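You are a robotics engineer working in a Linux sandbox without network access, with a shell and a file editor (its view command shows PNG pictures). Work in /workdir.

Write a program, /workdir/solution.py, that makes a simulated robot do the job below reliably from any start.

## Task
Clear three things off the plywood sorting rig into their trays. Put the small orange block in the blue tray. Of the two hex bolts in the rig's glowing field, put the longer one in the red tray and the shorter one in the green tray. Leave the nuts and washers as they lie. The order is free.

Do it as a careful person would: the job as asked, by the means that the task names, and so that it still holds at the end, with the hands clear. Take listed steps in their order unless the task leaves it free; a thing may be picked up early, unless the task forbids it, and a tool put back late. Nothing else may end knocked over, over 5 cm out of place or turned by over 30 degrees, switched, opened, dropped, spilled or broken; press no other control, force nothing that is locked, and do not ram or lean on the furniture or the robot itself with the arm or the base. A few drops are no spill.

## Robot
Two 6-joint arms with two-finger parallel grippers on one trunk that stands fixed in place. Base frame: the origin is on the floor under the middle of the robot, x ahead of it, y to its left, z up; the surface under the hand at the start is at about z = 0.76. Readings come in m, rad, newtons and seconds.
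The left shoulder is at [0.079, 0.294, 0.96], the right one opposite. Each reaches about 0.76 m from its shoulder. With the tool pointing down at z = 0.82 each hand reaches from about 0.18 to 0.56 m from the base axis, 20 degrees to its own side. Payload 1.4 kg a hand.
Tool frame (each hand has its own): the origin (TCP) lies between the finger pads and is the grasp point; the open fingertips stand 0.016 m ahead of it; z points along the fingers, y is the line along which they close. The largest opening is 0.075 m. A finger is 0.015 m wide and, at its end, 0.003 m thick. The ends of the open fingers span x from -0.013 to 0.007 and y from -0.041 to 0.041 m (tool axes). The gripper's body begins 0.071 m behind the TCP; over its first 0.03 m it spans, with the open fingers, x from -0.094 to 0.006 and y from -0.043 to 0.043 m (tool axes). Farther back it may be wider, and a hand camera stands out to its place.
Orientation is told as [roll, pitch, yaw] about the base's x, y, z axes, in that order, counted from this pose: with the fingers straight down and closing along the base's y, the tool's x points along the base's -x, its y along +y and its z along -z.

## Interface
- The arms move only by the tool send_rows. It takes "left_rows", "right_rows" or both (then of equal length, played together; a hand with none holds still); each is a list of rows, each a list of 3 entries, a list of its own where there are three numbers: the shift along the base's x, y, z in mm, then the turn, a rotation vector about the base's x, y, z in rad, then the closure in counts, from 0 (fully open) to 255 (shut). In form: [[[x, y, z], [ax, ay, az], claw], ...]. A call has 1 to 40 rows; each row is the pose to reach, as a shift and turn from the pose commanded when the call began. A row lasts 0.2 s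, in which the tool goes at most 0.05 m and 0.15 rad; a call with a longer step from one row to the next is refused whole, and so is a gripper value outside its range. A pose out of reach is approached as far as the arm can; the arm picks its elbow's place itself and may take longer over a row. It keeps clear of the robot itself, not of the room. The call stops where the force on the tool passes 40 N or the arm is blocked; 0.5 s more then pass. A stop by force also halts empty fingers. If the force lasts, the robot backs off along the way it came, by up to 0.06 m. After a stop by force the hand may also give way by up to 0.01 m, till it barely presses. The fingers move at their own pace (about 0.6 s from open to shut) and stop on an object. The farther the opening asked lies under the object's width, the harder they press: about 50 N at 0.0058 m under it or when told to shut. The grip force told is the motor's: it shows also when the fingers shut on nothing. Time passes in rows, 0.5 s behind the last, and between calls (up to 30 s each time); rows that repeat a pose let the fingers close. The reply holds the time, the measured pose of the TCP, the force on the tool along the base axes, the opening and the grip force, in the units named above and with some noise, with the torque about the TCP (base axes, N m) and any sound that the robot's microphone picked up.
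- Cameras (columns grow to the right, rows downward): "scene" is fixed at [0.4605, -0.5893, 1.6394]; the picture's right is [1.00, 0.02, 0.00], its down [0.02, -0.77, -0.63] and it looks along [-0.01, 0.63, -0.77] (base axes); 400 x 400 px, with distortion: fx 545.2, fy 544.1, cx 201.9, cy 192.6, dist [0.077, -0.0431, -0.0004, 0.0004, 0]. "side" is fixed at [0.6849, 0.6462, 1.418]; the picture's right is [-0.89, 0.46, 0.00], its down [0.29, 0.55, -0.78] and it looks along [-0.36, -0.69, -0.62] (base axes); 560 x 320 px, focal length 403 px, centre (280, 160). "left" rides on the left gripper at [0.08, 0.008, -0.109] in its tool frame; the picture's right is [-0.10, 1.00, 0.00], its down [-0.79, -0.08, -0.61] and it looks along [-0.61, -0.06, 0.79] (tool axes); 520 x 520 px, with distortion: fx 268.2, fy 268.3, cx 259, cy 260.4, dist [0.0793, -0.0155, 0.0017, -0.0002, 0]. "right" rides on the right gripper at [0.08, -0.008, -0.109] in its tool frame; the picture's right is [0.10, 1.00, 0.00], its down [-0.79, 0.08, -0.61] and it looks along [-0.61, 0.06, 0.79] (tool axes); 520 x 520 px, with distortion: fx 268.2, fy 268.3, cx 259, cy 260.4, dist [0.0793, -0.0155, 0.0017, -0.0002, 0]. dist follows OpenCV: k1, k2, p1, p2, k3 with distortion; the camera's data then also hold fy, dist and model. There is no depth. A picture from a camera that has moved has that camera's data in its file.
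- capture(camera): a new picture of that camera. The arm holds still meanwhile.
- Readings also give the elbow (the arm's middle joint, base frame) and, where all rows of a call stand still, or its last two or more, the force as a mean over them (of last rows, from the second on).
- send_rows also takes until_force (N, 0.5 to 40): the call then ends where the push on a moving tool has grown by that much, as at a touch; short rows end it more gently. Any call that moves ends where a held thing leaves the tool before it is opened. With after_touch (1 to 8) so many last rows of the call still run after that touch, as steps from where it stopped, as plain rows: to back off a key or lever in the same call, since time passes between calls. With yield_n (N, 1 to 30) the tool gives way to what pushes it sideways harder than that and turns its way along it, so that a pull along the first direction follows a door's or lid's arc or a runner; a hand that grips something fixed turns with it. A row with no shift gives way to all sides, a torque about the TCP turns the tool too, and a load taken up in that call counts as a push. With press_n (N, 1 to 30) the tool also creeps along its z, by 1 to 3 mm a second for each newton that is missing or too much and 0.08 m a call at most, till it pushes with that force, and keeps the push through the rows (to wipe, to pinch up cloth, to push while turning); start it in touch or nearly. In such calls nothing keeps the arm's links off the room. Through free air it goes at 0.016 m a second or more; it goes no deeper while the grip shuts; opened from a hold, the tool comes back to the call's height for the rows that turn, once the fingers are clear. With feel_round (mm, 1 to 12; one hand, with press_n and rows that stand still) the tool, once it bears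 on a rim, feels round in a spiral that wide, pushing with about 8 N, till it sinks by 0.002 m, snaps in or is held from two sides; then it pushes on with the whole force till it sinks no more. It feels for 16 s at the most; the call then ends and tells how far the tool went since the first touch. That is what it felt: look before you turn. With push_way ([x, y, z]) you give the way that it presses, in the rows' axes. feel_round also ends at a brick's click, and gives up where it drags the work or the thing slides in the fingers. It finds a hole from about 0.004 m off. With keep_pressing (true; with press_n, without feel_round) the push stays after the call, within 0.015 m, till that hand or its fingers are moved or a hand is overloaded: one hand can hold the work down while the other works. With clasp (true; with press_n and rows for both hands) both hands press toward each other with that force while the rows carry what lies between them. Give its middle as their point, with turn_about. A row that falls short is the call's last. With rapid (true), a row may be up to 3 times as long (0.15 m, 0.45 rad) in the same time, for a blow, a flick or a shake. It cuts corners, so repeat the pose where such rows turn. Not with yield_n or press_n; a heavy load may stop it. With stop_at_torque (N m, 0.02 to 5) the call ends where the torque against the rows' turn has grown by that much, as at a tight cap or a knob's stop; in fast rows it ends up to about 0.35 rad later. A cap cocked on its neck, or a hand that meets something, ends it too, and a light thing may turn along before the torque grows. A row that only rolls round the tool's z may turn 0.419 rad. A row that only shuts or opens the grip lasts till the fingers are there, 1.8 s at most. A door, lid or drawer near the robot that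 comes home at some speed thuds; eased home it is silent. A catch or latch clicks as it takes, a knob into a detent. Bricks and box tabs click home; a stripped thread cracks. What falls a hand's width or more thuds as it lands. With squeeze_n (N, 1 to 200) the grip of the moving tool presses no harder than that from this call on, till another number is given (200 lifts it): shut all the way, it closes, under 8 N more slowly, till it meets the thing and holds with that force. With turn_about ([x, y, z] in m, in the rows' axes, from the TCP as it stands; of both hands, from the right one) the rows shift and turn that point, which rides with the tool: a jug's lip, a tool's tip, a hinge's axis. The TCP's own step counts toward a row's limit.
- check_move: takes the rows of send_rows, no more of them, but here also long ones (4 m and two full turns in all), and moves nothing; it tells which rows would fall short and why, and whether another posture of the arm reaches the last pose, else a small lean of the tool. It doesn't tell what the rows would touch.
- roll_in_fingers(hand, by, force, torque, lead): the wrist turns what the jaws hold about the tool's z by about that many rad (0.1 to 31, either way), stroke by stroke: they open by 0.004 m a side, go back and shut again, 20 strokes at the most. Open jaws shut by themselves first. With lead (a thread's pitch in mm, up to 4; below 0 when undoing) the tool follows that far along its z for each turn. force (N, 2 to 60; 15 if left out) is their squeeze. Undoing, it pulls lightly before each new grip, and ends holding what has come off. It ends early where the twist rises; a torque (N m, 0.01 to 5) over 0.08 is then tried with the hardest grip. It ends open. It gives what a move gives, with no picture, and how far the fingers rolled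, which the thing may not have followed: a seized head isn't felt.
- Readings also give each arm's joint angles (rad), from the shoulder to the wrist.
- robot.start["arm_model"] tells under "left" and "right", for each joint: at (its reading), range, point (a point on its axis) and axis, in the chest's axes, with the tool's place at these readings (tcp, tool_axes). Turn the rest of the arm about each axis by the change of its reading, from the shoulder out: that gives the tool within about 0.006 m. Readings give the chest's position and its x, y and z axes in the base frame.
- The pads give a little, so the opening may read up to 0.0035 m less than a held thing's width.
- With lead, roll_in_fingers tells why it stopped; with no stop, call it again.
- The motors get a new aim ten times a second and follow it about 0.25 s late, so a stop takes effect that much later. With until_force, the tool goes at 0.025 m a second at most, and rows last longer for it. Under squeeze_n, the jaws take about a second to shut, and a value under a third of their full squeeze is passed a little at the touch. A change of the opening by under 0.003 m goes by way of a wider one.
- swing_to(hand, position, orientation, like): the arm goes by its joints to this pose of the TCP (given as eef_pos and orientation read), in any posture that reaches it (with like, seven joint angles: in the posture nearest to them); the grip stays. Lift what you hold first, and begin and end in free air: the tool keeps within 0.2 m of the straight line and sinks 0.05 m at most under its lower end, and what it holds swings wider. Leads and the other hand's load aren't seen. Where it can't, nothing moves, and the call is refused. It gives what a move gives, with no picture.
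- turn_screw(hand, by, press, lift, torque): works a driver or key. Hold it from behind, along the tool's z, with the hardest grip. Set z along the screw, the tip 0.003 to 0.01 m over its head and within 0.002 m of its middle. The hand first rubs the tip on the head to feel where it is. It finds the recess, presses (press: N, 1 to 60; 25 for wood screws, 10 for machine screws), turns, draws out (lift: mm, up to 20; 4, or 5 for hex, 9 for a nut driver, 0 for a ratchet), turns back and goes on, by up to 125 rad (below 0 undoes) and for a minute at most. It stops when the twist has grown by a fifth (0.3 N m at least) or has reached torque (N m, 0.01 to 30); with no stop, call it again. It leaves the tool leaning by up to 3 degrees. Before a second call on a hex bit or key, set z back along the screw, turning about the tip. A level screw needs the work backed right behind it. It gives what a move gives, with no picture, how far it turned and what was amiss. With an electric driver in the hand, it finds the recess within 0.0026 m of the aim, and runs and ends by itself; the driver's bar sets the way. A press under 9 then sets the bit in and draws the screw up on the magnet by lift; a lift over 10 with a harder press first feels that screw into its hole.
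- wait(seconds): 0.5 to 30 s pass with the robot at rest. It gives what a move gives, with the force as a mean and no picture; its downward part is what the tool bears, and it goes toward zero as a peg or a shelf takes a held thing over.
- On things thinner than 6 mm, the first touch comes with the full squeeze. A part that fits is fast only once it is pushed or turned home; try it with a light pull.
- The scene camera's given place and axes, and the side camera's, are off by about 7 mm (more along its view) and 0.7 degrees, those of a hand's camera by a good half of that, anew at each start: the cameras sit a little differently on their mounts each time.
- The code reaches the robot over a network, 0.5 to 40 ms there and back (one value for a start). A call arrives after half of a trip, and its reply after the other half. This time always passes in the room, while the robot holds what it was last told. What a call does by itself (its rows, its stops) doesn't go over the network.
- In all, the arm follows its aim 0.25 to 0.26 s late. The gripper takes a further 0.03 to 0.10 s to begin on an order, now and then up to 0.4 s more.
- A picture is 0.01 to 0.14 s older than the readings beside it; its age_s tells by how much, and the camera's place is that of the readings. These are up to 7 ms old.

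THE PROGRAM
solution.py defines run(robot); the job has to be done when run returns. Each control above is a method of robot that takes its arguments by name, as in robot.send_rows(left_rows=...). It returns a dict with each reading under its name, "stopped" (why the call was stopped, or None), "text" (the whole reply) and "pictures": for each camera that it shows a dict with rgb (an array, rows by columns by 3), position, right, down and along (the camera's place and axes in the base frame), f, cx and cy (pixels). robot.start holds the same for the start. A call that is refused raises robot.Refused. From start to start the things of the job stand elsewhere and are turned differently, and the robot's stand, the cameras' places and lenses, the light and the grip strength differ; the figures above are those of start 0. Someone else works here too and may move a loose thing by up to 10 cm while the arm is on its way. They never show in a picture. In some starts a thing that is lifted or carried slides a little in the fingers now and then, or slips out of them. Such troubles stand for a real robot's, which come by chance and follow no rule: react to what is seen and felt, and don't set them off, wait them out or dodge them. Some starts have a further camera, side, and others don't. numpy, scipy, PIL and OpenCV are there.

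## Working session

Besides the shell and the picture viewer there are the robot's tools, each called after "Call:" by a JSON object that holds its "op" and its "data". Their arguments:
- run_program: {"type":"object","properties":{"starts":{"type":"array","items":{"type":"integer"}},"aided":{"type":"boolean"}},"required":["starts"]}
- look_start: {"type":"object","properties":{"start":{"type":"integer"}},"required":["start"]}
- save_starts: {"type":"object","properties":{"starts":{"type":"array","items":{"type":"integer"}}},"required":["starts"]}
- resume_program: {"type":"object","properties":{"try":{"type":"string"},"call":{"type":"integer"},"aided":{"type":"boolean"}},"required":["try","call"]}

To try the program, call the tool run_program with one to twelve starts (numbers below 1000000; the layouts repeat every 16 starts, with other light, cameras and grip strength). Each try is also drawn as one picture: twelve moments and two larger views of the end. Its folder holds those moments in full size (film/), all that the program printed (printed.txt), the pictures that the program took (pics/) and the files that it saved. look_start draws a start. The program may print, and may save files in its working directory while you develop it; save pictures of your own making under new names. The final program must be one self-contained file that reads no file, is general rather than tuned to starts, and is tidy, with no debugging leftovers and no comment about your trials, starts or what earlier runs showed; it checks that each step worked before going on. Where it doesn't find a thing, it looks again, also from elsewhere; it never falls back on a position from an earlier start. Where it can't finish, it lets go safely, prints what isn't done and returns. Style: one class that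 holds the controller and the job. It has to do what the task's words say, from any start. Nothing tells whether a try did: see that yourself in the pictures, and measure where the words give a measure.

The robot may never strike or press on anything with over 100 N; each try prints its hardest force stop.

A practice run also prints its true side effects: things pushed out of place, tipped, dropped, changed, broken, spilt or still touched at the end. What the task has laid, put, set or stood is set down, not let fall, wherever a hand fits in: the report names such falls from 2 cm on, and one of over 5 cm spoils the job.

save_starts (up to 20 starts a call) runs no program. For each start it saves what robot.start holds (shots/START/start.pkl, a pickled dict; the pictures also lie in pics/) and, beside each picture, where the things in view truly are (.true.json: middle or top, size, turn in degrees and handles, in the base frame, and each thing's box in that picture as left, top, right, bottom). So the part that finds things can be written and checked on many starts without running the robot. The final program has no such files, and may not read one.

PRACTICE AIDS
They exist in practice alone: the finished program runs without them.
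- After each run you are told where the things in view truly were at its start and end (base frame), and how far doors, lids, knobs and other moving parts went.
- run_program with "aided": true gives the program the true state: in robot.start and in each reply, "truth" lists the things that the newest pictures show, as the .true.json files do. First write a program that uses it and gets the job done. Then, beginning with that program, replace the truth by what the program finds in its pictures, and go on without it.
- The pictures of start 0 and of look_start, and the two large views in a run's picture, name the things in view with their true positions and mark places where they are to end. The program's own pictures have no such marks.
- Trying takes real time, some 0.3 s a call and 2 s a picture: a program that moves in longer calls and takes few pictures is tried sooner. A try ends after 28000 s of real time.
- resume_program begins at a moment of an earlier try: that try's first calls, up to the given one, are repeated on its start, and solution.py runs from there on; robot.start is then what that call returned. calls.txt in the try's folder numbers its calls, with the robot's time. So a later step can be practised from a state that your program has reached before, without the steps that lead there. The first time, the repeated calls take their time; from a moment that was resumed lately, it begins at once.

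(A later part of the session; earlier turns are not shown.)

```bash
cd /workdir/dev; sed -n 420,740p src/d_control.py
```

```text
                self.things.pop(stale, None)
        for thing in found.values():
            self.remember(thing)
        if name in found and name != 'block':
            self.litter[name if tray else 'round the bolt'] = find_litter(
                views, self.floor(), found[name], [] if tray else found.values())
        return found.get(name)

    def find(self, name):
        """Measure a thing with the camera of the arm that is to work there; that arm, or None."""
        for point in self.hints(name):
            arm = self.arm_for(name, point)
            for looks_left in (2, 1, 0):
                thing = self.inspect(arm, name, point)
                if thing is None:
                    break
                centred, point = np.linalg.norm((middle_of(thing) - point)[:2]) < 0.05, middle_of(thing)
                best = self.arm_for(name, point) if name in GOALS else arm
                if centred and best is arm and arm.steady or not looks_left:
                    return arm
                arm = best
        return None

    def follow(self, name, view, plan):
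        """Shift a plan by what a view from the way down shows; False if the thing has left its place.

        Seen so low, the distance of a thing is far less sure than its place to the side.
        """
        thing = self.things[name]
        patches = close_ups([view], name, middle_of(thing))
        now = rate(patches, thing, thing.place)
        if in_field(thing.place):
            return view.anchored and (now.shown < 0.55 or now.inside > 0.5)
        if now.shown < 0.55:
            return True
        now = settle(patches, thing, thing.place)
        ahead = (thing.place[:3] - view.pose[:3, 3]) * [1, 1, 0]
        ahead /= np.linalg.norm(ahead)
        shift = now.place[:3] - thing.place[:3]
        shift -= ahead * np.clip(shift @ ahead, -0.009, 0.009)
        if now.inside < 0.4 or np.linalg.norm(shift) > 0.014:
            return False
        thing.place = thing.place + np.r_[shift, 0.0]
        plan.pose = frame(origin=shift) @ plan.pose
        return True

    def lies_in_tray(self, name):
        """Whether a fresh look shows the thing in its tray."""
        colour = GOALS[name]
        arm = self.find(colour)
        for _ in range(3 if arm else 0):
            tray = self.things[colour]
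            for thing in self.sightings(name, arm.views, tray.place, 0.09, 0.45):
                if in_tray(tray, middle_of(thing)):
                    thing.name = name
                    self.remember(thing)
                    return True
            if not self.inspect(arm, colour, tray.place[:3], arm.views):
                break
        return False

    # ---- planning

    def choose(self, arm, poses, merit, tips, opening, ground, enough):
        """The reachable pose with the best merit and room round the tips; or None.

        tips gives the points of each pose that go down among the things.
        """
        joints, reached = self.reachable(arm, poses)
        usable = np.flatnonzero(reached)
        upper = hand_points(opening)
        upper = apply(poses[usable], upper[upper[:, 2] < -0.02])
        usable = usable[(needed_lift(ground, upper, 0.007) <= 0) & ~self.intrudes(upper)]
        if not len(usable):
            return None
        room = side_room(ground, np.array([apply(poses[i], tips(i)) for i in usable]), enough)
        stretch = 12 * (0.72 - joints[usable, 2]).clip(0) + 2 * (1.0 - joints[usable, 2]).clip(0)
        merit = merit[usable] + 4 * np.log1p(room.clip(0)) + 0.6 * room - stretch - 100 * (room < 0)
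        best = merit.argmax()
        if room[best] < 0:
            return None
        return Record(pose=poses[usable[best]], joints=joints[usable[best]], index=usable[best],
                      room=room[best])

    def least_tilt(self, arm, point):
        """The least tilt with which an arm reaches a point; 90 if it does not."""
        tilts = np.arange(0, 58, 2)
        axes = tool_axes(self.bearing(arm, point), tilts)
        joints, miss = self.solve(arm, frame(axes, point - axes @ TIP))
        return min(tilts[(miss < 0.0003) & (joints[:, 2] > 0.6)], default=90)

    def goal_tilt(self, arm, name):
        tray = self.things.get(GOALS.get(name))
        return self.least_tilt(arm, tray.place[:3] + [0.0, 0.0, 0.008]) if tray else 0

    def arm_for(self, name, point):
        """The arm with a load, else the best one to look at a point and to take the thing there."""
        def effort(arm):
            tilt = self.least_tilt(arm, point)
            cost = tilt + 100 * (tilt == 90) + 10 * np.linalg.norm(apply(self.rig_pose(), point) - arm.shoulder)
            if name not in GOALS.keys() & self.things.keys():
                return cost + 60 * self.parked(arm)
            goal = self.goal_tilt(arm, name)
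            return (cost + 2 * self.parked(arm) + 0.1 * goal + 25 * (goal > 43) + 40 * (goal == 90)
                    + arm.handicap + 300 * (self.plan_grip(arm, name) is None))

        return next((arm for arm in self.arms if arm.load), None) or min(self.arms, key=effort)

    def plan_grip(self, arm, name):
        """Where and how to close the fingers on a thing; or None.

        The block is to stay upright, so it is taken with the tilt that its tray will need.
        """
        thing, block = self.things[name], name == 'block'
        bearing, options = self.bearing(arm, thing.place[:3]), []
        least_tilt = self.goal_tilt(arm, name)
        least_tilt = min(least_tilt, 44) if block and least_tilt < 90 else 0
        gaps = [0.003] if in_field(thing.place) else [0.004, 0.011]
        for grip in grips(thing):
            heading = bearing + (grip.heading - bearing + 90) % 180 - 90
            slants = np.linspace(-grip.play, grip.play, 11)
            for slant, tilt, gap in zip(*grid(slants, np.arange(10, 58, 2.0), gaps)):
                axes = tool_axes(heading + slant, tilt)
                span = grip.points @ axes[:, 1]
                middle = grip.middle + axes[:, 1] * ((span.max() + span.min()) / 2 - grip.middle @ axes[:, 1])
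                depth = (middle[2] - thing.place[2] - grip.tip_height) / (-axes[2, 0] - axes[2, 2])
                options.append(Record(
                    pose=frame(axes, middle - axes @ (TIP - [depth, 0.0, depth])),
                    width=np.ptp(span), opening=np.ptp(span) + 2 * gap,
                    merit=grip.merit - grip.strictness * abs(slant) - 0.04 * abs(tilt - 30)
                    - 0.3 * max(least_tilt - tilt, 0) + 700 * gap))
        tip = finger_points(0.0)[0]
        tip = tip[tip[:, 2] > -0.02]

        def tips(i):
            finger = np.concatenate([tip + [0, half, 0] for half in (options[i].opening / 2,
                                                                     options[i].width / 2 + 0.001)])
            return np.concatenate([finger, finger * [1, -1, 1]])

        plan = self.choose(arm, np.array([option.pose for option in options]),
                           np.array([option.merit for option in options]), tips,
                           np.median([option.opening for option in options]),
                           self.ground(without=name), 4 if in_field(thing.place) else 10)
        if plan:
            plan.width, plan.opening = options[plan.index].width, options[plan.index].opening
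        return plan

    def plan_release(self, arm, spots, merits):
        """A pose that sets what the hand holds down on the best of these spots; or None."""
        load, block = arm.load, arm.load.name == 'block'
        spot, swing, tilt, roll = grid(np.arange(len(spots)), np.arange(-40, 41, 20), np.arange(2, 60, 4),
                                       [0] if block else [-45, -25, 0, 25, 45])
        axes = tool_axes(self.bearing(arm, spots.mean(0)) + swing, tilt, roll)
        lean = np.degrees(np.arccos((axes[:, 2] @ load.up).clip(-1, 1)))
        merit = merits[spot] - (0.5 if block else 0.1) * lean - 0.02 * abs(swing) - 0.08 * abs(roll)
        usable = lean < (22 if block else 50)
        spot, axes, merit = spot[usable], axes[usable], merit[usable]
        fingers = np.concatenate(finger_points(self.width(arm) + 0.012))
        tips = np.concatenate([fingers[fingers[:, 2] > -0.02], load.points])
        origins = spots[spot] - axes @ load.points.mean(0)
        origins[:, 2] = spots[spot, 2] + 0.003 - (axes[:, 2] @ tips.T).min(1)
        return self.choose(arm, frame(axes, origins), merit, lambda i: tips,
                           self.width(arm) + 0.012, self.ground(), 18)

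    def tray_spots(self, colour):
        x, y = grid(*(np.linspace(-1, 1, 1 + 2 * int(side / 0.04)) * (side / 2 - 0.026)
                      for side in TRAY_SIZES[colour][:2]))
        spots = placed([np.c_[x, y, 0 * x + TRAY_FLOOR - TABLE]], self.things[colour].place)[0]
        return spots, -30 * np.hypot(x, y)

    def table_spots(self):
        """Bare places on the table; the best are far from everything and between the arms."""
        spots = self.work_area([0.26, 0.31, 0.36], np.linspace(-0.24, 0.24, 9))
        bare = (self.ground() < TABLE + 0.001).astype(np.uint8)
        room = cv2.distanceTransform(bare, cv2.DIST_L2, 3)[cells(spots)] * MAP_CELL
        place = apply(self.rig_pose(), spots)
        return spots, 200 * room.clip(0, 0.08) - 40 * abs(place[:, 1]) + 10 * place[:, 0]

    # ---- picking and placing

    def descend(self, arm, plan, heights, watched=None):
        """Come down on a pose in steps; False if that fails or the watched thing has left its place.

        When a picture shows the hand far from where it seemed to be, the descent begins anew.
        """
        self.make_way_for(arm)
        if not self.travel(arm, self.solve(arm, raised(plan.pose, heights[0]), plan.joints, held=(2,))[0]):
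            arm.barred.append(plan.joints)
            return False
        level = 0
        for _ in range(3 * len(heights)):
            view = self.photograph(arm)
            level = level + 1 if view.jump < LARGEST_JUMP else 0
            if (level and watched and not self.follow(watched, view, plan)
                    or not self.nudge(arm, raised(plan.pose, heights[level]))):
                break
            if level == len(heights) - 1:
                return True
        self.rise(arm, 0.04)
        return False

    def rise(self, arm, height):
        return self.nudge(arm, raised(self.tool_pose(arm), height))

    def pick(self, arm, name, plan):
        thing = self.things[name]
        self.set_fingers(arm, plan.opening)
        heights = (0.06, 0.035, 0.0) if name == 'block' else (0.058, 0.036, 0.022, 0.014, 0.0)
        if not self.descend(arm, plan, heights, name):
            return False
        for _ in range(3):
            if self.photograph(arm).jump > LARGEST_JUMP:
                break
            if (self.tip(arm) - apply(plan.pose, TIP))[2] < 0.001:
                break
            self.nudge(arm, plan.pose)
        self.set_fingers(arm, 0.0, squeeze_n=GRIP_FORCE)
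        narrowest = plan.width - 0.006 if in_field(thing.place) or name == 'block' else 0.005
        if not narrowest < self.width(arm) < plan.width + 0.002:
            self.set_fingers(arm, plan.opening)
            self.rise(arm, 0.03)
            return False
        parts = [apply(np.linalg.inv(plan.pose), part) for part in placed(thing.shape, thing.place)]
        points = np.concatenate([np.unique((part + part[:, None]).reshape(-1, 3) / 2, axis=0) for part in parts])
        arm.load = Record(name=name, points=points, up=plan.pose[2, :3])
        del self.things[name]
        self.rise(arm, 0.025)
        return arm.load is not None

    def set_down(self, arm, plan, watched=None):
        if not self.descend(arm, plan, (0.045, 0.022, 0.0), watched) or not arm.load:
            return False
        self.last_seen[arm.load.name], arm.load = self.tip(arm), None
        self.set_fingers(arm, self.width(arm) + 0.012)
        self.rise(arm, 0.035)
        return True

    def put_aside(self, arm):
        """Set down on the bare table whatever the hand still holds."""
        for _ in range(3):
            plan = arm.load and self.plan_release(arm, *self.table_spots())
            if plan:
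                self.set_down(arm, plan)

    def carry_to_tray(self, arm):
        """If the tray is beyond this arm, the load is left on the table for the other one."""
        colour = GOALS[arm.load.name]
        for _ in range(4):
            if not (arm.load and self.find(colour) and arm.load):
                break
            plan = self.plan_release(arm, *self.tray_spots(colour))
            if plan is None or plan.room < 6 and not any(hand.handicap for hand in self.arms):
                arm.handicap += 100
                break
            if self.set_down(arm, plan, colour):
                return True
        self.put_aside(arm)
        return False

    # ---- the job

    def deliver(self, name):
        colour = GOALS[name]
        for arm in self.arms:
            arm.handicap = 0
        for _ in range(8):
            arm = (colour in self.things or self.find(colour)) and self.find(name)
            if not arm:
                return False
            if not in_tray(self.things[colour], middle_of(self.things[name])):
                plan = self.plan_grip(arm, name)
                if not (plan and self.pick(arm, name, plan) and self.carry_to_tray(arm)):
                    continue
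            if self.lies_in_tray(name):
                return True
        return False

    def sort(self):
        for arm in self.arms:
            self.find_fingers(arm)
            self.take_hold_of_aim(arm)
        self.guess_rig(self.fixed_views())
        self.anchor(self.arms[0])
        self.survey()
        for _ in range(2):
            latest = None
            for name in GOALS:
                if name not in self.done and self.deliver(name):
                    self.done.add(name)
                    latest = name
            for name in [name for name in GOALS if name in self.done and name != latest]:
                if not self.lies_in_tray(name):
                    self.done.remove(name)
            if len(self.done) == len(GOALS):
                break

    def withdraw(self):
        for arm in self.arms:
            self.put_aside(arm)
            self.park(arm)

    def run(self):
        for step in (self.sort, self.withdraw):
            try:
                step()
            except (RuntimeError, self.robot.Refused) as error:
                print(f'Stopped: {error}')
        for name, colour in GOALS.items():
            print(f'The {name} is in the {colour} tray.' if name in self.done else
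                  f'Not done: the {name} was not seen in the {colour} tray.')


def run(robot):
    Sorter(robot).run()
```

```bash
cd /workdir/dev; cat src/c_things.py; cat practice.py; cat brief.sh
```

```text
# ---------------------------------------------------------------- finding things

def find_glow(view):
    """Where the two lit fields lie in the view's own frame: merit, x, y and heading."""
    cell, half = 0.003, 200
    x, y = np.meshgrid(*[np.arange(-half, half + 1) * cell] * 2, indexing='ij')
    lit = ((glow(view).min(2) > 0.93) * 2.0 - 1.0) * view.seen
    plan = seen_at(view, lit, np.stack([x, y, 0 * x], axis=-1))
    x, y = (axis[half - 66:half + 67, half - 66:half + 67] for axis in (x, y))
    found = []
    for heading in np.radians(np.arange(-30, 31, 5)):
        along, across = x * np.cos(heading) + y * np.sin(heading), y * np.cos(heading) - x * np.sin(heading)
        inside = np.any([(along > near) & (along < far) for near, far, _ in FIELDS], 0) & (abs(across) < FIELD_SIDE)
        template = np.where(inside, 1.0, -1.0 * grown(inside, 5)).astype(np.float32)
        score = cv2.matchTemplate(plan, template, cv2.TM_CCORR) / abs(template).sum()
        place = (np.array(np.unravel_index(score.argmax(), score.shape)) + 66 - half) * cell
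        found.append(np.r_[score.max(), place, heading])
    return max(found, key=lambda entry: entry[0])


def covered(view, parts):
    return silhouette(view.seen.shape, view.lens, view.pose, parts) > 0


def colour_evidence(view, name):
    """Each patch of the colour counts as a whole, since glossy faces and holes do not show it."""
    light = np.log(cv2.GaussianBlur(view.rgb, (0, 0), 0.9) + 8)
    bounds = np.array(COLOURS[name])
    margin = ((light[..., ::2] - light[..., 1:2]) @ bounds[:, :2].T + bounds[:, 2]).min(2)
    if name == 'blue':
        margin -= np.clip(0.5 * np.percentile(margin[view.seen], 30) + 0.12, -0.05, 0.08)
    patches = cv2.morphologyEx(((margin > 0.04) & view.seen).astype(np.uint8), cv2.MORPH_OPEN, disc(1))
    for outline in cv2.findContours(patches, cv2.RETR_EXTERNAL, cv2.CHAIN_APPROX_SIMPLE)[0]:
        cv2.fillPoly(patches, [cv2.convexHull(outline) if name in TRAY_SIZES else outline], 1)
    return np.where(patches, 1.0, margin / 0.07)


def steel_evidence(view):
    """Small parts show dark or glinting on the lit fields, and elsewhere by edges that run all ways."""
    smooth = cv2.GaussianBlur(view.rgb, (0, 0), 0.9)
    exposure = cv2.GaussianBlur(view.rgb.max(2), (0, 0), 12)[..., None]
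    down, across = np.gradient(np.sqrt((smooth + 4) / (exposure + 30)), axis=(0, 1))
    squares = [(a * b).sum(2) for a, b in ((across, across), (down, down), (across, down))]
    edges = cv2.erode(cv2.dilate(np.sqrt(squares[0] + squares[1]), disc(4)), disc(5))
    xx, yy, xy = (cv2.GaussianBlur(square, (0, 0), 4) for square in squares)
    corners = cv2.dilate(np.sqrt(((xx + yy) / 2 - np.hypot((xx - yy) / 2, xy)).clip(0)), disc(9))
    ramp, *walls = [solid_shape(*solid).clip([-1, -1, 0], 1) for solid in SOLIDS[1:7]]
    result = np.minimum((edges - 0.04) / 0.015, (corners - 0.027) / 0.008) * ~covered(view, [ramp] + walls)
    if view.anchored:
        shares = glow(view)
        fields = covered(view, [outline[:, 0] for outline in lit_outlines(view.pose[:3, 3])])
        fields = ~grown(~fields, 2) & ~covered(view, [ramp])
        result[fields] = np.maximum((0.72 - shares.min(2)) / 0.12, (shares.max(2) - 1.14) / 0.05)[fields]
    return result


def evidence(view, name):
    """Per pixel, from 1 where it looks like the thing to -1 where not; 0 where it cannot tell."""
    key = name if name in COLOURS else 'steel'
    if key not in view.evidence:
        image = colour_evidence(view, name) if name in COLOURS else steel_evidence(view)
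        view.evidence[key] = (image.clip(-1, 1) * view.seen).astype(np.float32)
    return view.evidence[key]


def forms(name):
    """The ways in which a thing may rest, each with the turn after which it looks the same."""
    if name in TRAY_SIZES:
        shapes = [(box_shape(TRAY_SIZES[name]), np.pi)]
    elif name in BOLT_LENGTHS:
        shapes = [(bolt_shape(BOLT_LENGTHS[name], False), 2 * np.pi),
                  (bolt_shape(BOLT_LENGTHS[name], True), np.pi / 3)]
    elif name == 'block':
        shapes = [(box_shape(size), np.pi) for size in BLOCK_SIZES]
    else:
        shapes = [([np.roll(prism(HEAD_RADIUS, 6, (0.0, NUT_HEIGHT)), -1, axis=1)], np.pi / 3)]
    return [Record(name=name, shape=shape, period=period) for shape, period in shapes]


@lru_cache(maxsize=None)
def extent(name):
    return np.linalg.norm(np.concatenate(forms(name if name in COLOURS else 'long bolt')[0].shape), axis=1).max()


def middle_of(thing):
    return np.mean([part.mean(0) for part in placed(thing.shape, thing.place)], axis=0)


def in_field(point):
    return FIELDS[0][0] - 0.005 < point[0] < FIELDS[1][1] and abs(point[1]) < FIELD_SIDE + 0.005


def in_tray(tray, point):
    local = (point - tray.place[:3]) @ turn([0.0, 0.0, tray.place[3]])
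    return (abs(local[..., :2]) < np.array(TRAY_SIZES[tray.name][:2]) / 2 - TRAY_WALL).all(-1)


def close_ups(views, name, point):
    """The evidence round a point, as if each camera looked straight at it, all at one scale."""
    result = []
    for view in views:
        sight = point - view.pose[:3, 3]
        distance = np.linalg.norm(sight)
        pose = frame(turn(np.cross(view.pose[:3, 2], sight / distance)) @ view.pose[:3, :3], view.pose[:3, 3])
        lens = np.diag([50 * distance / extent(name)] * 2 + [1.0])
        lens[:2, 2] = 90 - project(lens, pose, point)
        warp = lens @ pose[:3, :3].T @ view.pose[:3, :3] @ np.linalg.inv(view.lens)
        result.append(Record(seen=cv2.warpPerspective(evidence(view, name), warp, (180, 180)),
                             lens=lens, pose=pose))
    return result


def overlap(patches, form, place):
    parts = placed(form.shape, place)
    return sum(patch.seen[covered(patch, parts)].sum() for patch in patches)


def rate(patches, form, place):
    """A thing at a place; its quality is 1 if all of it and nothing round it looks like it."""
    inside, around = [], []
    for patch in patches:
        mask = covered(patch, placed(form.shape, place))
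        inside.append(patch.seen[~grown(~mask, 3)])
        around.append(patch.seen[grown(mask, 6) & ~grown(mask, 2)])
    inside, around = np.concatenate(inside), np.concatenate(around)
    shown = abs(inside).sum() / (len(inside) + 1)
    inside, around = (part.sum() / max(abs(part).sum(), 0.6 * len(part), 1) for part in (inside, around))
    return Record(name=form.name, shape=form.shape, place=place, overlap=overlap(patches, form, place),
                  shown=shown, inside=inside, quality=inside - (1 + around) / 2)


def settle(patches, form, place):
    """The thing of this form that covers the most evidence near a place."""
    steps = np.diag([0.15 * extent(form.name)] * 3 + [0.2])[[0, 1, 3]]
    best = minimize(lambda move: -overlap(patches, form, place + move @ steps), np.zeros(3),
                    method='Nelder-Mead',
                    options={'initial_simplex': np.eye(4, 3, -1), 'xatol': 0.02, 'fatol': 5.0})
    return rate(patches, form, place + best.x @ steps)


def floor_spots(floor, middle, reach, cell):
    """A square grid of points on the floor, and which of them lie where a thing can rest."""
    steps = np.arange(-reach, reach, cell)
    points = np.stack([*np.meshgrid(middle[0] + steps, middle[1] + steps), np.zeros((len(steps),) * 2)], -1)
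    points[..., 2] = floor[cells(points)]
    uneven = cv2.morphologyEx(floor, cv2.MORPH_GRADIENT, np.ones((5, 5)))[cells(points)]
    return points, (points[..., 2] < 0.001) & (uneven < 0.002) & (abs(points[..., 2] + 0.035) > 0.015)


def search(name, views, floor, middle, reach):
    """The things within reach of a point that might be this one, the likeliest first.

    A part that fits a nut better, or the other bolt where the glow shows its length, is named so.
    """
    size, bolt = extent(name), name in BOLT_LENGTHS
    lift = [0.0, 0.0, forms(name)[0].shape[0][:, 2].mean()]
    points, level = floor_spots(floor, middle, reach, size / 16)
    plan = np.mean([seen_at(view, evidence(view, name), points + lift) for view in views], axis=0)
    plan = cv2.GaussianBlur(plan, (0, 0), 5.0 if name in TRAY_SIZES else 2.5)
    plan = np.where(level, plan - 0.5 * cv2.GaussianBlur(plan.clip(0), (0, 0), 12.0), -1.0)
    fits, bulk = [], cv2.dilate(floor, disc(3)) + 0.006
    for _ in range(16 if bolt else 5):
        row, column = map(int, np.unravel_index(plan.argmax(), plan.shape))
        if plan[row, column] < -0.3:
            break
        spot = points[row, column]
        cv2.circle(plan, (column, row), 7 if bolt else 14, -1.0, -1)
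        if all(hidden(bulk, spot[None] + lift, view.pose[:3, 3]) for view in views):
            continue
        patches = close_ups(views, name, spot + lift)
        rivals = [name] if not bolt else ['nut', *(BOLT_LENGTHS if in_field(spot) else [name])]
        for form in [form for rival in rivals for form in forms(rival)]:
            places = [np.r_[spot, heading] for heading in np.arange(0, form.period - 0.1, np.pi / 6)]
            places.sort(key=lambda place: -overlap(patches, form, place))
            fits += [settle(patches, form, place) for place in places[:1 + (len(places) > 4)]]
    found = []
    for thing in sorted(fits, key=lambda thing: -thing.quality - 0.3 * np.log(max(thing.overlap, 1))):
        if all(np.linalg.norm(middle_of(thing) - middle_of(other)) > 0.5 * size for other in found):
            found.append(thing)
    return found


def convincing(thing):
    """On the glow a bolt must be dark all over, but may touch its neighbours."""
    if thing.name in BOLT_LENGTHS and in_field(thing.place):
        return thing.inside > 0.93
    return thing.name != 'nut' and thing.quality > 0.7


def find_litter(views, floor, thing, known):
    """Points on top of the small parts in a tray or round a bolt, other than the known ones."""
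    tray = thing.name in TRAY_SIZES
    points, level = floor_spots(floor, thing.place, 0.085 if tray else 0.05, MAP_CELL / 1.5)
    if tray:
        level &= in_tray(thing, points)
    parts = [part for other in known for part in placed(other.shape, other.place)]
    lowest = points + [0.0, 0.0, 0.0015]
    shown = np.array([seen_at(view, evidence(view, 'steel'), lowest) for view in views])
    explained = np.array([seen_at(view, grown(covered(view, parts), 2), lowest) > 0 for view in views])
    litter = level & (shown >= 0).all(0) & ((shown > 0) & ~explained).any(0)
    litter = cv2.morphologyEx(litter.astype(np.uint8), cv2.MORPH_OPEN, np.ones((2, 2))) > 0
    return points[litter] + [0.0, 0.0, NUT_HEIGHT]


def grips(thing):
    """The ways to take a thing: heading of the hand, the play in it, and what the fingers span."""
    parts, heading = placed(thing.shape, thing.place), np.degrees(thing.place[3])

    def grip(points, heading, play, strictness, tip_height, merit=0.0):
        middle = np.mean([part.mean(0) for part in points], axis=0)
        return Record(points=np.concatenate(points), middle=middle, heading=heading, play=play,
                      strictness=strictness, tip_height=tip_height, merit=merit)

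    if len(parts) == 1:
        return [grip(parts, heading + side, 20, 0.25, 0.005) for side in (0, 90)]
    head, shank = parts
    if np.ptp(head[:, 2]) < 1.1 * HEAD_THICKNESS:
        return [grip([shank], heading, 90, 0.0, 0.008)]
    return [grip([head], heading, 25, 0.06, 0.0015),
            grip([head[::2], shank[1::2]], heading + 90, 10, 0.15, 0.0012, merit=-0.3)]


# ======================= practice only =======================
import pickle, time, traceback, re
NAMES={'long bolt':'long hex bolt','short bolt':'short hex bolt','block':'small orange block','red':'red reject tray','green':'green pass tray','blue':'blue goods tray'}
class Tap:
    def __init__(s, robot):
        s.robot=robot; s.start=robot.start; s.Refused=robot.Refused; s.log=[('start',{},robot.start)]; s.truth={}; s.n=0; s.see(robot.start); s.job=None
    def see(s,r):
        seen=set()
        for t in r.get('truth',[]) or []:
            if t['name']=='large washer' and 'centre' in t and t['centre'][2]>.8: t=dict(t,name='field large washer')
            o=s.truth.get(t['name'])
            if o and 'centre' in t and 'size' in t and np.linalg.norm(np.subtract(t['centre'],o['centre']))>.0025 and not any(a.load and NAMES[a.load.name]==t['name'] for a in s.job.arms):
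                say(s.n,'TRUTH',t['name'],o['centre'],'->',t['centre'],'yaw',o.get('yaw'),t.get('yaw'),'tilt',t.get('tilt'))
            s.truth[t['name']]=t
    def __getattr__(s,n):
        def f(**k):
            r=getattr(s.robot,n)(**k); s.n+=1; s.log.append((n,dict(k),r)); s.see(r)
            if r.get('stopped'): say(s.n,'STOPPED',n,r['stopped'])
            for key in r:
                if not re.match(r'(left_|right_|chest|time_s|truth|text|stopped|pictures|taken|.* joints allow)',key): say(s.n,'NOTE',key,r[key])
            return r
        return f
OUT=open('dev.txt','w')
def say(*a):
    print(*[np.round(x,4).tolist() if isinstance(x,np.ndarray) else round(float(x),4) if isinstance(x,float) else x for x in a],file=OUT,flush=True)
class Logged(Sorter):
    def photograph(s,arm):
        before=apply(s.tool_pose(arm),TIP); v=Sorter.photograph(s,arm); tip=apply(s.tool_pose(arm),TIP)
        say(s.robot.n,'photo',arm.name,v.anchored,'tip',(tip*1e3).round(1),'corr',((tip-before)*1e3).round(1))
        s.robot.log.append(('view',{},dict(arm=arm.name,pose=v.pose,seen=np.packbits(v.seen),anchored=v.anchored,truth=dict(s.robot.truth),origin=s.origin,n=s.robot.n)))
        return v
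    def drive(s,arm,path,pace=.03):
        ok=Sorter.drive(s,arm,path,pace)
        say(s.robot.n,'drive',arm.name,len(path),'tipmiss',((apply(s.tool_pose(arm),TIP)-apply(s.tool_pose(arm,path[-1]),TIP))*1e3).round(1),'w',s.width(arm),'F',s.reading[arm.name+'_contact_force'])
        return ok
    def err(s,t):
        T=s.robot.truth.get(NAMES.get(t.name))
        if not T: return ''
        P=np.concatenate(placed(t.shape,t.place)); X=np.concatenate(t.shape)[:,0]; c=placed([np.array([[(X.min()+X.max())/2,0,0]])],t.place)[0][0]
        return 'err %s'%((c-(np.array(T['centre'])-s.origin))[:2]*1e3).round().tolist()
    def sightings(s,name,views,middle,reach,q):
        f=Sorter.sightings(s,name,views,middle,reach,q)
        if not (name in TRAY_SIZES and reach==.22): say(s.robot.n,'  sight',name,len(views),'; '.join(f'{t.name} {np.round(t.place[:3],3).tolist()} h{np.degrees(t.place[3]):.0f} q{t.quality:.2f} s{t.shown:.1f} {s.err(t)}' for t in f[:4]))
        return f
    def follow(s,name,view,plan):
        p=plan.pose[:3,3].copy(); t=s.things[name]; r=rate(close_ups([view],name,middle_of(t)),t,t.place); ok=Sorter.follow(s,name,view,plan)
        say(s.robot.n,'  follow' if ok else 'MOVED',name,f'shown {r.shown:.2f} in {r.inside:.2f}',((plan.pose[:3,3]-p)*1e3).round(1)); return ok
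    def tell(s,what,arm,plan,t):
        if plan is None: say(s.robot.n,what,arm.name,'NO PLAN'); return
        say(s.robot.n,what,arm.name,'az/tilt/roll',(Rotation.from_matrix(plan.pose[:3,:3]@FINGERS_DOWN).as_euler('ZYZ',degrees=True)+[180,0,180]).round()%360,'room',plan.room,'w',getattr(plan,'width',0),getattr(plan,'opening',0),'elbow',plan.joints[2],'tip',apply(plan.pose,TIP),round(time.time()-t,1),'s')
    def plan_grip(s,arm,name):
        t=time.time(); p=Sorter.plan_grip(s,arm,name); s.tell('GRIP '+name,arm,p,t); return p
    def plan_release(s,arm,*a):
        t=time.time(); p=Sorter.plan_release(s,arm,*a); s.tell('RELEASE',arm,p,t); return p
    def pick(s,arm,name,plan):
        ok=Sorter.pick(s,arm,name,plan); say(s.robot.n,'PICKED' if ok else 'PICK FAILED',name,s.width(arm)); return ok
    def lies_in_tray(s,name):
        ok=Sorter.lies_in_tray(s,name); say(s.robot.n,'IN TRAY' if ok else 'NOT IN TRAY',name); return ok
    def survey(s):
        say(s.robot.n,'SURVEY'); Sorter.survey(s)
    def put_aside(s,arm):
        if arm.load: say(s.robot.n,'ASIDE',arm.load.name)
        Sorter.put_aside(s,arm)
def run(robot):
    tap=Tap(robot); job=tap.job=Logged(tap); job.origin=np.array([.6801,.0924,.82])
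    for n,p in (('long hex bolt',[.665,.1]),('small orange block',[.652,-.118])):
        if n in tap.truth: job.origin[:2]=[.6801,.0924]+np.round((np.array(tap.truth[n]['centre'][:2])-p)/.05)*.05
    try: job.run()
    except Exception: say(traceback.format_exc()); raise
    finally: pickle.dump(tap.log,open('log.pkl','wb'))
#!/bin/bash
# brief.sh RUNPREFIX : unusual lines of each run
for d in /workdir/runs/$1*; do echo "== $(basename $d) $(tail -1 $d/dev.txt | cut -d' ' -f1) calls"; 
awk '/TRUTH/ || /STOPPED/ || /NOTE/ || /MOVED/ || /FAILED/ || /NOT IN/ || /ASIDE/ || /Error/ || (/SURVEY/ && $1>15) || /RELEASE.*NO PLAN/ {print}' $d/dev.txt | cut -c1-${2:-150} | head -${3:-14}; grep -h -i -e slipped -e Stopped $d/printed.txt; done
```

```bash
cd /workdir/dev; cat src/a_geometry.py src/b_calib.py
```

```text
"""Clear the orange block and the two hex bolts off the sorting rig into their trays.

Places are given in the rig frame, in metres: its origin is the middle of the nearer glowing
field, x points away from the robot and z up. The arms' readings are only roughly true, so every
picture that shows the field is used to correct them against its bright edges.
"""
from contextlib import suppress
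from functools import lru_cache
from types import SimpleNamespace as Record

import cv2
import numpy as np
from scipy.linalg import block_diag
from scipy.optimize import minimize
from scipy.spatial.transform import Rotation

# The rig and the table it stands on.
RIG_LEVEL = 0.82
TABLE = -0.06
TRAY_FLOOR = TABLE + 0.004
FIELD_SIDE = 0.05145
# Each lit field: near end, far end, and the top edge (x, z) of the wall that may hide the near end.
FIELDS = ((-0.0413, 0.0413, (-0.0544, 0.01685)), (0.05985, 0.16635, (0.05025, 0.0065)))
# Fixed solids: x range, y range, height at the first corner, and its rise along x and along y.
SOLIDS = (
    ((-0.080, 0.240), (-0.274, 0.090), 0.0, 0.0, 0.0),  # board
    ((-0.078, -0.015), (-0.161, -0.066), 0.010, 0.062, 0.0),  # ramp
    ((-0.058, -0.0413), (-0.072, 0.072), 0.023, -0.022, 0.0),  # walls round the fields
    ((0.166, 0.190), (-0.072, 0.072), 0.020, 0.0, 0.0),
    ((-0.058, 0.190), (-0.072, -FIELD_SIDE), 0.022, 0.0, -0.021),
    ((-0.058, 0.190), (FIELD_SIDE, 0.072), 0.001, 0.0, 0.021),
    ((0.0413, 0.060), (-0.072, 0.072), 0.008, 0.0, 0.0),  # divider
    ((0.018, 0.122), (-0.222, -0.075), 0.012, 0.0, 0.0),  # plate
    ((0.068, 0.222), (-0.242, -0.188), 0.035, 0.0, 0.0),  # wires
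    ((-0.140, 0.035), (0.220, 0.425), 0.000, 0.030, 0.0),  # console
    ((-0.116, -0.060), (0.025, 0.240), -0.044, 0.0, 0.0),  # cable
)
# Boxes to keep out of, with a margin: the lamp and its post; the trunk, in the base frame.
LAMP = (((-0.07, -0.09, 0.29), (0.12, 0.12, 0.42)), ((0.041, 0.044, 0.0), (0.25, 0.116, 0.42)))
TRUNK = (((-0.5, -0.42, 0.0), (0.155, 0.42, 1.09)),)
MAP_CORNER, MAP_SHAPE, MAP_CELL = np.array([-0.65, -0.75]), (950, 1400), 0.001

# The things of the job.
TRAY_SIZES = {'red': (0.074, 0.104, 0.028), 'green': (0.074, 0.104, 0.028),
              'blue': (0.140, 0.090, 0.022)}
TRAY_WALL = 0.003
BLOCK_SIZES = ((0.022, 0.022, 0.027), (0.027, 0.022, 0.022))
HEAD_RADIUS, HEAD_THICKNESS, SHANK_RADIUS = 0.0075, 0.0053, 0.0038
BOLT_LENGTHS = {'long bolt': 0.020, 'short bolt': 0.012}
NUT_HEIGHT = 0.0065
GOALS = {'long bolt': 'red', 'short bolt': 'green', 'block': 'blue'}
# Bounds on each colour: weights of log(red / green), log(blue / green) and 1 that sum above zero.
COLOURS = {'red': ((1.0, 0.5, -0.34),), 'green': ((-1.0, -0.5, -0.32), (-1.0, 0.0, 0.1)),
           'blue': ((-0.7, 0.7, -0.06),),
           'block': ((0.45, -0.9, -0.9), (1.0, 0.0, -0.25), (-1.0, -0.5, 0.4))}

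# The hand, in its tool frame.
FINGERS_DOWN = np.diag([-1.0, 1.0, -1.0])
FULL_OPENING = 0.075
GRIP_FORCE = 25
TIP = np.array([0.006, 0.0, 0.016])
CAMERA_PLACE = np.array([0.08, 0.008, -0.109])
CAMERA_AXES = np.array([[-0.0974, 0.9952, -0.0006], [-0.7873, -0.0774, -0.6117],
                        [-0.6088, -0.0591, 0.7911]]).T
# A finger's cuts from the tip back: z, x of the edge far from the camera, thickness.
FINGER_CUTS = np.array([[0.016, -0.006, 0.0028], [0.011, -0.0107, 0.00375],
                        [0.004, -0.0173, 0.005], [-0.004, -0.025, 0.0063],
                        [-0.014, -0.034, 0.0087], [-0.026, -0.046, 0.014],
                        [-0.050, -0.068, 0.023], [-0.071, -0.088, 0.023]])
FINGER_INNER_EDGE = np.array([[0.006, 0.0, 0.016], [-0.006, 0.00015, 0.016],
                              [-0.021, 0.0005, 0.0], [-0.040, 0.002, -0.020]])
HAND_BOXES = (((-0.094, -0.045, -0.200), (0.006, 0.045, -0.065)),
              ((0.075, -0.022, -0.135), (0.105, 0.022, -0.105)),
              ((0.006, -0.020, -0.160), (0.085, 0.020, -0.122)))

# The joints, from the shoulder out.
OFFSET_SPREAD = np.radians([1.0, 1.3, 1.5, 3.2, 2.2, 2.4])
FRICTION_LAG = np.array([0.0015, 0.017, 0.007, 0.010, 0.005, 0.004])
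LEAST_ELBOW_BEND = 0.56
MOST_INWARD_TURN = 1.3
LARGEST_JUMP = 0.007


# ---------------------------------------------------------------- frames and arms

def turn(vector):
    return Rotation.from_rotvec(vector).as_matrix()


def frame(axes=np.eye(3), origin=(0.0, 0.0, 0.0)):
    """One or many 4 x 4 poses."""
    axes, origin = np.asarray(axes), np.asarray(origin)
    pose = np.zeros(np.broadcast_shapes(axes.shape[:-2], origin.shape[:-1]) + (4, 4))
    pose[..., :3, :3], pose[..., :3, 3], pose[..., 3, 3] = axes, origin, 1.0
    return pose


def apply(pose, points):
    moved = np.atleast_2d(points) @ pose[..., :3, :3].swapaxes(-1, -2) + pose[..., None, :3, 3]
    return moved if np.ndim(points) > 1 else moved[..., 0, :]


def difference(pose, start):
    """Shift and rotation vector that lead from start to pose."""
    spin = Rotation.from_matrix(pose[..., :3, :3] @ start[..., :3, :3].swapaxes(-1, -2))
    return np.concatenate([pose[..., :3, 3] - start[..., :3, 3], spin.as_rotvec()], axis=-1)


def raised(pose, height):
    return frame(origin=np.multiply.outer(height, [0.0, 0.0, 1.0])) @ pose


def tool_axes(heading, tilt, roll=0.0):
    """Fingers tilted from straight down toward a heading, then rolled; in degrees."""
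    angles = np.stack(np.broadcast_arrays(heading, np.negative(tilt), roll), axis=-1)
    return Rotation.from_euler('ZYZ', angles, degrees=True).as_matrix() @ FINGERS_DOWN


def grid(*values):
    """All combinations of the values, one flat array for each."""
    return [axis.ravel() for axis in np.meshgrid(*values, indexing='ij')]


def forward(arm, joints):
    pose = np.eye(4)
    for twist, angle in zip(arm.twists, np.moveaxis(joints - arm.zero, -1, 0)):
        angle = angle[..., None, None]
        pose = pose @ (np.eye(4) + np.sin(angle) * twist + (1 - np.cos(angle)) * (twist @ twist))
    return pose @ arm.tool


def error_spread(arm):
    """Covariance of an arm's joint offsets and of a shift that mostly undoes them at its start pose."""
    places = forward(arm, arm.zero + 1e-5 * np.eye(7, 6, -1))[:, :3, 3]
    effect = np.eye(9)
    effect[6:, :6] = (places[0] - places[1:]).T / 1e-5
    return effect @ np.diag(np.r_[OFFSET_SPREAD, 0.006, 0.006, 0.006]) ** 2 @ effect.T


def inverse(arm, poses, seed, low, high):
    """Joints within the limits for the poses, and by how much each is missed.

    The fingertips' place counts for more than the way they point.
    """
    def marks(pose):
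        axes = pose[..., :3, :3].reshape(pose.shape[:-2] + (9,))
        return np.concatenate([apply(pose, TIP), 0.03 * axes], axis=-1)

    goal = marks(poses)
    joints = np.clip(np.broadcast_to(seed, goal.shape[:-1] + (6,)), low, high)
    for _ in range(22):
        probes = marks(forward(arm, joints[..., None, :] + 1e-5 * np.eye(7, 6, -1)))
        error = (goal - probes[..., 0, :])[..., None]
        slope = (probes[..., 1:, :] - probes[..., :1, :]) / 1e-5
        pull = (slope @ error)[..., 0]
        slope[((joints <= low) & (pull <= 0)) | ((joints >= high) & (pull >= 0))] = 0
        step = np.linalg.solve(slope @ slope.swapaxes(-1, -2) + 2e-6 * np.eye(6), slope @ error)
        step = step[..., 0] / np.maximum(1.0, np.abs(step).max(-2) / 0.35)
        joints = np.clip(joints + step, low, high)
    return joints, np.linalg.norm(goal - marks(forward(arm, joints)), axis=-1)


# ---------------------------------------------------------------- shapes

def box(low, high):
    return np.stack(grid(*zip(low, high)), axis=-1)


def beads(corners, spacing):
    """Points along a chain of straight lines."""
    return np.concatenate([np.linspace(a, b, int(np.linalg.norm(b - a) / spacing) + 2)[:-1]
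                           for a, b in zip(corners, corners[1:])] + [corners[-1:]])


def finger_points(opening):
    """Points along the edges of each of the two fingers."""
    z, far, thickness = FINGER_CUTS.T
    points = []
    for y in (0 * z, thickness):
        edge = np.concatenate([np.c_[0 * z + TIP[0], y, z][::-1], np.c_[far, y, z]])
        points += [beads(edge[:5], 0.006), beads(edge[4:12], 0.002), beads(edge[11:], 0.006)]
    finger = np.concatenate(points) + [0.0, opening / 2, 0.0]
    return [finger, finger * [1, -1, 1]]


def hand_points(opening):
    bodies = [beads(box(*ends)[[0, 1, 3, 2, 6, 7, 5, 4, 0, 2, 3, 7, 6, 4, 5, 1]], 0.012)
              for ends in HAND_BOXES]
    return np.concatenate(finger_points(opening) + bodies)


def box_shape(size):
    half = np.array(size[:2]) / 2
    return [box([*-half, 0.0], [*half, size[2]])]


def prism(radius, sides, ends):
    angle, along = grid(np.arange(sides) * 2 * np.pi / sides, ends)
    return np.c_[along, radius * np.cos(angle), radius * np.sin(angle)]


def bolt_shape(length, upright):
    """Head and shank of a bolt that stands on its head, or lies with its tip toward x."""
    parts = [prism(HEAD_RADIUS, 6, (-HEAD_THICKNESS, 0.0)), prism(SHANK_RADIUS, 10, (0.0, length))]
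    droop = np.arcsin(np.clip((0.866 * HEAD_RADIUS - SHANK_RADIUS) / length, 0.0, 0.5))
    parts = [part @ turn([0.0, -np.pi / 2 if upright else droop, 0.0]).T for part in parts]
    return [part - [parts[0][:, 0].mean(), 0.0, np.concatenate(parts)[:, 2].min()] for part in parts]


def solid_shape(xs, ys, height, rise_x, rise_y):
    corners = box([xs[0], ys[0], TABLE], [xs[1], ys[1], height])
    corners[1::2, 2] += [0.0, rise_y, rise_x, rise_x + rise_y]
    return corners


def placed(shape, place):
    """The convex parts of a shape at a place (x, y, z of its foot, and heading)."""
    cos, sin = np.cos(place[3]), np.sin(place[3])
    return [part @ np.array([[cos, sin, 0], [-sin, cos, 0], [0, 0, 1]]) + place[:3]
            for part in shape]


# ---------------------------------------------------------------- the height map

def cells(points):
    index = np.rint((points[..., :2] - MAP_CORNER) / MAP_CELL).astype(np.int32)
    index = np.clip(index, 0, np.array(MAP_SHAPE, np.int32) - 1)
    return index[..., 0], index[..., 1]


def fixed_ground():
    ground = np.full(MAP_SHAPE, TABLE, np.float32)
    for xs, ys, height, rise_x, rise_y in SOLIDS:
        (i0, i1), (j0, j1) = cells(np.c_[xs, ys])
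        top = height + np.linspace(0, rise_x, i1 - i0)[:, None] + np.linspace(0, rise_y, j1 - j0)
        ground[i0:i1, j0:j1] = np.maximum(ground[i0:i1, j0:j1], top)
    return ground


def paint(ground, part, height):
    rows, columns = cells(part)
    cv2.fillConvexPoly(ground, cv2.convexHull(np.c_[columns, rows]), float(height))


def side_room(ground, points, most):
    """How many cells each set of points can shift sideways and stay above ground; -1 if none."""
    index, room = cells(points), np.full(len(points), -1)
    for step in range(most + 1):
        room += (points[..., 2] > ground[index]).all(-1)
        brush = cv2.MORPH_RECT if step % 2 else cv2.MORPH_CROSS
        ground = cv2.dilate(ground, cv2.getStructuringElement(brush, (3, 3)))
    return room


def needed_lift(ground, points, margin):
    """How far each set of points must rise to keep a margin from the ground."""
    size = 2 * int(margin / MAP_CELL) + 1
    widened = cv2.dilate(ground, np.ones((size, size), np.uint8))
    return (widened[cells(points)] + margin - points[..., 2]).max(-1)


def enters(points, boxes):
    return np.any([((points > low) & (points < high)).all(-1).any(-1) for low, high in boxes], 0)


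def hidden(ground, points, eye):
    """Which points the ground hides from an eye."""
    way = (eye - points) / np.linalg.norm(eye - points, axis=1, keepdims=True)
    line = points[:, None] + way[:, None] * np.arange(0.004, 0.12, 0.002)[:, None]
    return (line[..., 2] < ground[cells(line)] - 0.006).any(1)


def roof(heights):
    """The lowest concave curve over the heights."""
    index, result = np.arange(len(heights)), heights.copy()
    for first, last in zip(*np.triu_indices(len(heights), 2)):
        span = index[first:last + 1]
        result[span] = np.maximum(result[span], np.linspace(heights[first], heights[last], len(span)))
    return result


# ---------------------------------------------------------------- pictures

def make_view(picture, pose):
    """An undistorted picture with its camera; 'seen' marks the pixels that can be trusted."""
    lens = np.array([[picture['f'], 0, picture['cx']],
                     [0, picture.get('fy', picture['f']), picture['cy']], [0, 0, 1]], float)
    rgb = np.asarray(picture['rgb'], np.float32)
    distortion = np.array(picture.get('dist', np.zeros(5)), float)
    maps = cv2.initUndistortRectifyMap(lens, distortion, None, lens, rgb.shape[1::-1], cv2.CV_32FC1)
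    seen = cv2.remap(np.ones(rgb.shape[:2], np.float32), *maps, cv2.INTER_LINEAR) > 0.99
    rgb = cv2.remap(rgb, *maps, cv2.INTER_CUBIC, borderMode=cv2.BORDER_REPLICATE).clip(0, 255)
    return Record(rgb=rgb, lens=lens, pose=pose, seen=seen, anchored=False, evidence={})


def project(lens, pose, points):
    local = (points - pose[:3, 3]) @ pose[:3, :3]
    return (local / np.maximum(local[..., 2:], 0.01)) @ lens[:2].T


def silhouette(size, lens, pose, parts):
    mask = np.zeros(size, np.uint8)
    for part in parts:
        corners = (project(lens, pose, part).clip(-2000, 2000) * 16).astype(np.int32)
        cv2.fillConvexPoly(mask, cv2.convexHull(corners), 1, shift=4)
    return mask


def disc(radius):
    return cv2.getStructuringElement(cv2.MORPH_ELLIPSE, (2 * radius + 1,) * 2)


def grown(mask, pixels):
    return cv2.dilate(mask.astype(np.uint8), disc(pixels)) > 0


def sample(image, pixels):
    return cv2.remap(image, pixels.astype(np.float32), None, cv2.INTER_LINEAR,
                     borderMode=cv2.BORDER_REPLICATE)


def seen_at(view, image, points):
    """The values of an image where a grid of points shows in the view; 0 outside of it."""
    return sample(np.pad(image, 1).astype(np.float32), project(view.lens, view.pose, points) + 1)


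def glow(view):
    """Each pixel's colours as shares of those of the lit field."""
    smooth, brush = cv2.GaussianBlur(view.rgb, (0, 0), 1.0), np.ones((5, 5))
    low, high = cv2.erode(smooth, brush), cv2.dilate(smooth, brush)
    level = low[..., :2].min(2) * view.seen * ((high - low).max(2) < 12)
    colour = np.median(smooth[level >= 0.88 * level.max()], axis=0)
    return (view.rgb / np.maximum(colour, 150.0)).astype(np.float32)


def lit_outlines(eye):
    """The four edges round what an eye at this place sees of each lit field, as pairs of ends."""
    outlines = []
    for near, far, (wall_x, wall_z) in FIELDS:
        shade = eye[0] + (wall_x - eye[0]) * eye[2] / max(eye[2] - wall_z, 1e-4)
        start = max(near, shade)
        if start < far - 0.01:
            corners = np.array([[start, -FIELD_SIDE, 0], [far, -FIELD_SIDE, 0],
                                [far, FIELD_SIDE, 0], [start, FIELD_SIDE, 0]])
            edges = np.stack([corners, np.roll(corners, -1, axis=0)], axis=1)
            if shade > near:
                edges[3] += (eye - edges[3]) * wall_z / eye[2]
            outlines.append(edges)
    return outlines


def edge_marks(edges, count):
    """Points along straight edges, each with a second point just beyond it for the direction."""
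    share = ((np.arange(count) + 0.5) / count)[:, None, None] + np.array([[0.0], [1e-3]])
    return np.concatenate([a + (b - a) * share for a, b in edges])


def with_normals(marks):
    along = marks[:, 1] - marks[:, 0]
    along /= np.linalg.norm(along, axis=1, keepdims=True) + 1e-12
    return marks[:, 0], np.c_[-along[:, 1], along[:, 0]]


def edge_offsets(image, strength, pixels, normals, reach):
    """How far along each normal the strongest edge lies, and whether there is one.

    strength takes the profiles across the edge, in half pixels, and rates each inner sample.
    """
    steps = np.arange(-reach - 4.5, reach + 4.6, 0.5)
    rating, allowed = strength(sample(image, pixels[:, None] + normals[:, None] * steps[:, None]))
    steps = steps[6:-6]
    merit = np.where(allowed & (abs(steps) <= reach), rating * (1 - 0.02 * abs(steps)), 0.0)
    peak = steps[merit.argmax(1)]
    weight = rating.clip(0) ** 2 * (abs(steps - peak[:, None]) <= 1.5)
    return (weight * steps).sum(1) / (weight.sum(1) + 1e-9), merit.max(1) > 0


def glow_edge(profile):
    drop = profile[:, 5:-7] - profile[:, 7:-5]
    return drop, (profile[:, :-12] > 0.9) & (profile[:, 12:] < 0.75) & (drop > 0.08)


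def colour_edge(profile):
    change = np.linalg.norm(profile[:, 5:-7] - profile[:, 7:-5], axis=2)
    return change, change > 4


def fit_edges(model, measure, guess, mean, spread, reaches):
    """Robust update of an uncertain state from edges in a picture.

    model gives the edge marks in pixels for a state, measure the offsets to the edges seen.
    Returns the state, its covariance and which marks agree with it.
    """
    trust = np.linalg.inv(spread)
    for reach in reaches:
        pixels, normals = with_normals(model(guess))
        offsets, found = measure(pixels, normals, reach)
        slope = np.array([((model(guess + nudge)[:, 0] - pixels) * normals).sum(1) / 1e-6
                          for nudge in 1e-6 * np.eye(len(guess))]).T
        step = np.zeros(len(guess))
        for _ in range(5):
            weight = 2.0 * found / (1 + ((offsets - slope @ step) * 6 / reach) ** 2)
            information = trust + slope.T * weight @ slope
            step = np.linalg.solve(information, slope.T @ (weight * offsets) + trust @ (mean - guess))
        guess = guess + step
    return guess, np.linalg.inv(information), found & (abs(offsets - slope @ step) < 0.8)


def fit_mount(view, nominal, opening):
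    """The hand camera's pose in the tool frame, from the outline of the open fingers."""
    z, _, thickness = FINGER_CUTS[5::-1].T
    outline = np.concatenate([np.c_[0 * z + TIP[0], thickness, z], FINGER_INNER_EDGE])
    outline = outline + [0.0, opening / 2, 0.0]
    marks = np.concatenate([edge_marks(zip(line, line[1:]), 6)
                            for line in (outline, (outline * [1, -1, 1])[::-1])])

    def mount(error):
        return frame(turn(error[3:]) @ nominal[:3, :3], nominal[:3, 3] + error[:3])

    def model(error):
        return project(view.lens, mount(error), marks)

    shade = cv2.GaussianBlur(np.log(view.rgb.mean(2) + 15), (0, 0), 0.6)
    shifts = np.stack(grid(np.arange(-26, 27), np.arange(-26, 27)), axis=-1)
    sight = TIP - nominal[:3, 3]
    guesses = []
    for share in np.linspace(-0.1, 0.1, 11):
        pixels, normals = with_normals(model(np.r_[sight * share, 0, 0, 0]))
        outside, inside = (sample(shade, shifts[:, None] + pixels + side * normals) for side in (2, -2))
        score = (outside - inside).clip(-0.3, 0.3).mean(1)
        aside = nominal[:3, :2] @ shifts[score.argmax()] * (sight @ nominal[:3, 2]) / view.lens[0, 0]
        guesses.append((score.max(), np.r_[sight * share - aside * (1 - share), 0, 0, 0]))
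    image = cv2.GaussianBlur(view.rgb, (0, 0), 0.6)
    error, _, agree = fit_edges(
        model, lambda *where: edge_offsets(image, colour_edge, *where),
        max(guesses, key=lambda guess: guess[0])[1], np.zeros(6),
        np.diag([0.005] * 3 + [0.004] * 3) ** 2, (4, 3, 2, 2, 2))
    return mount(error), agree.mean()
```

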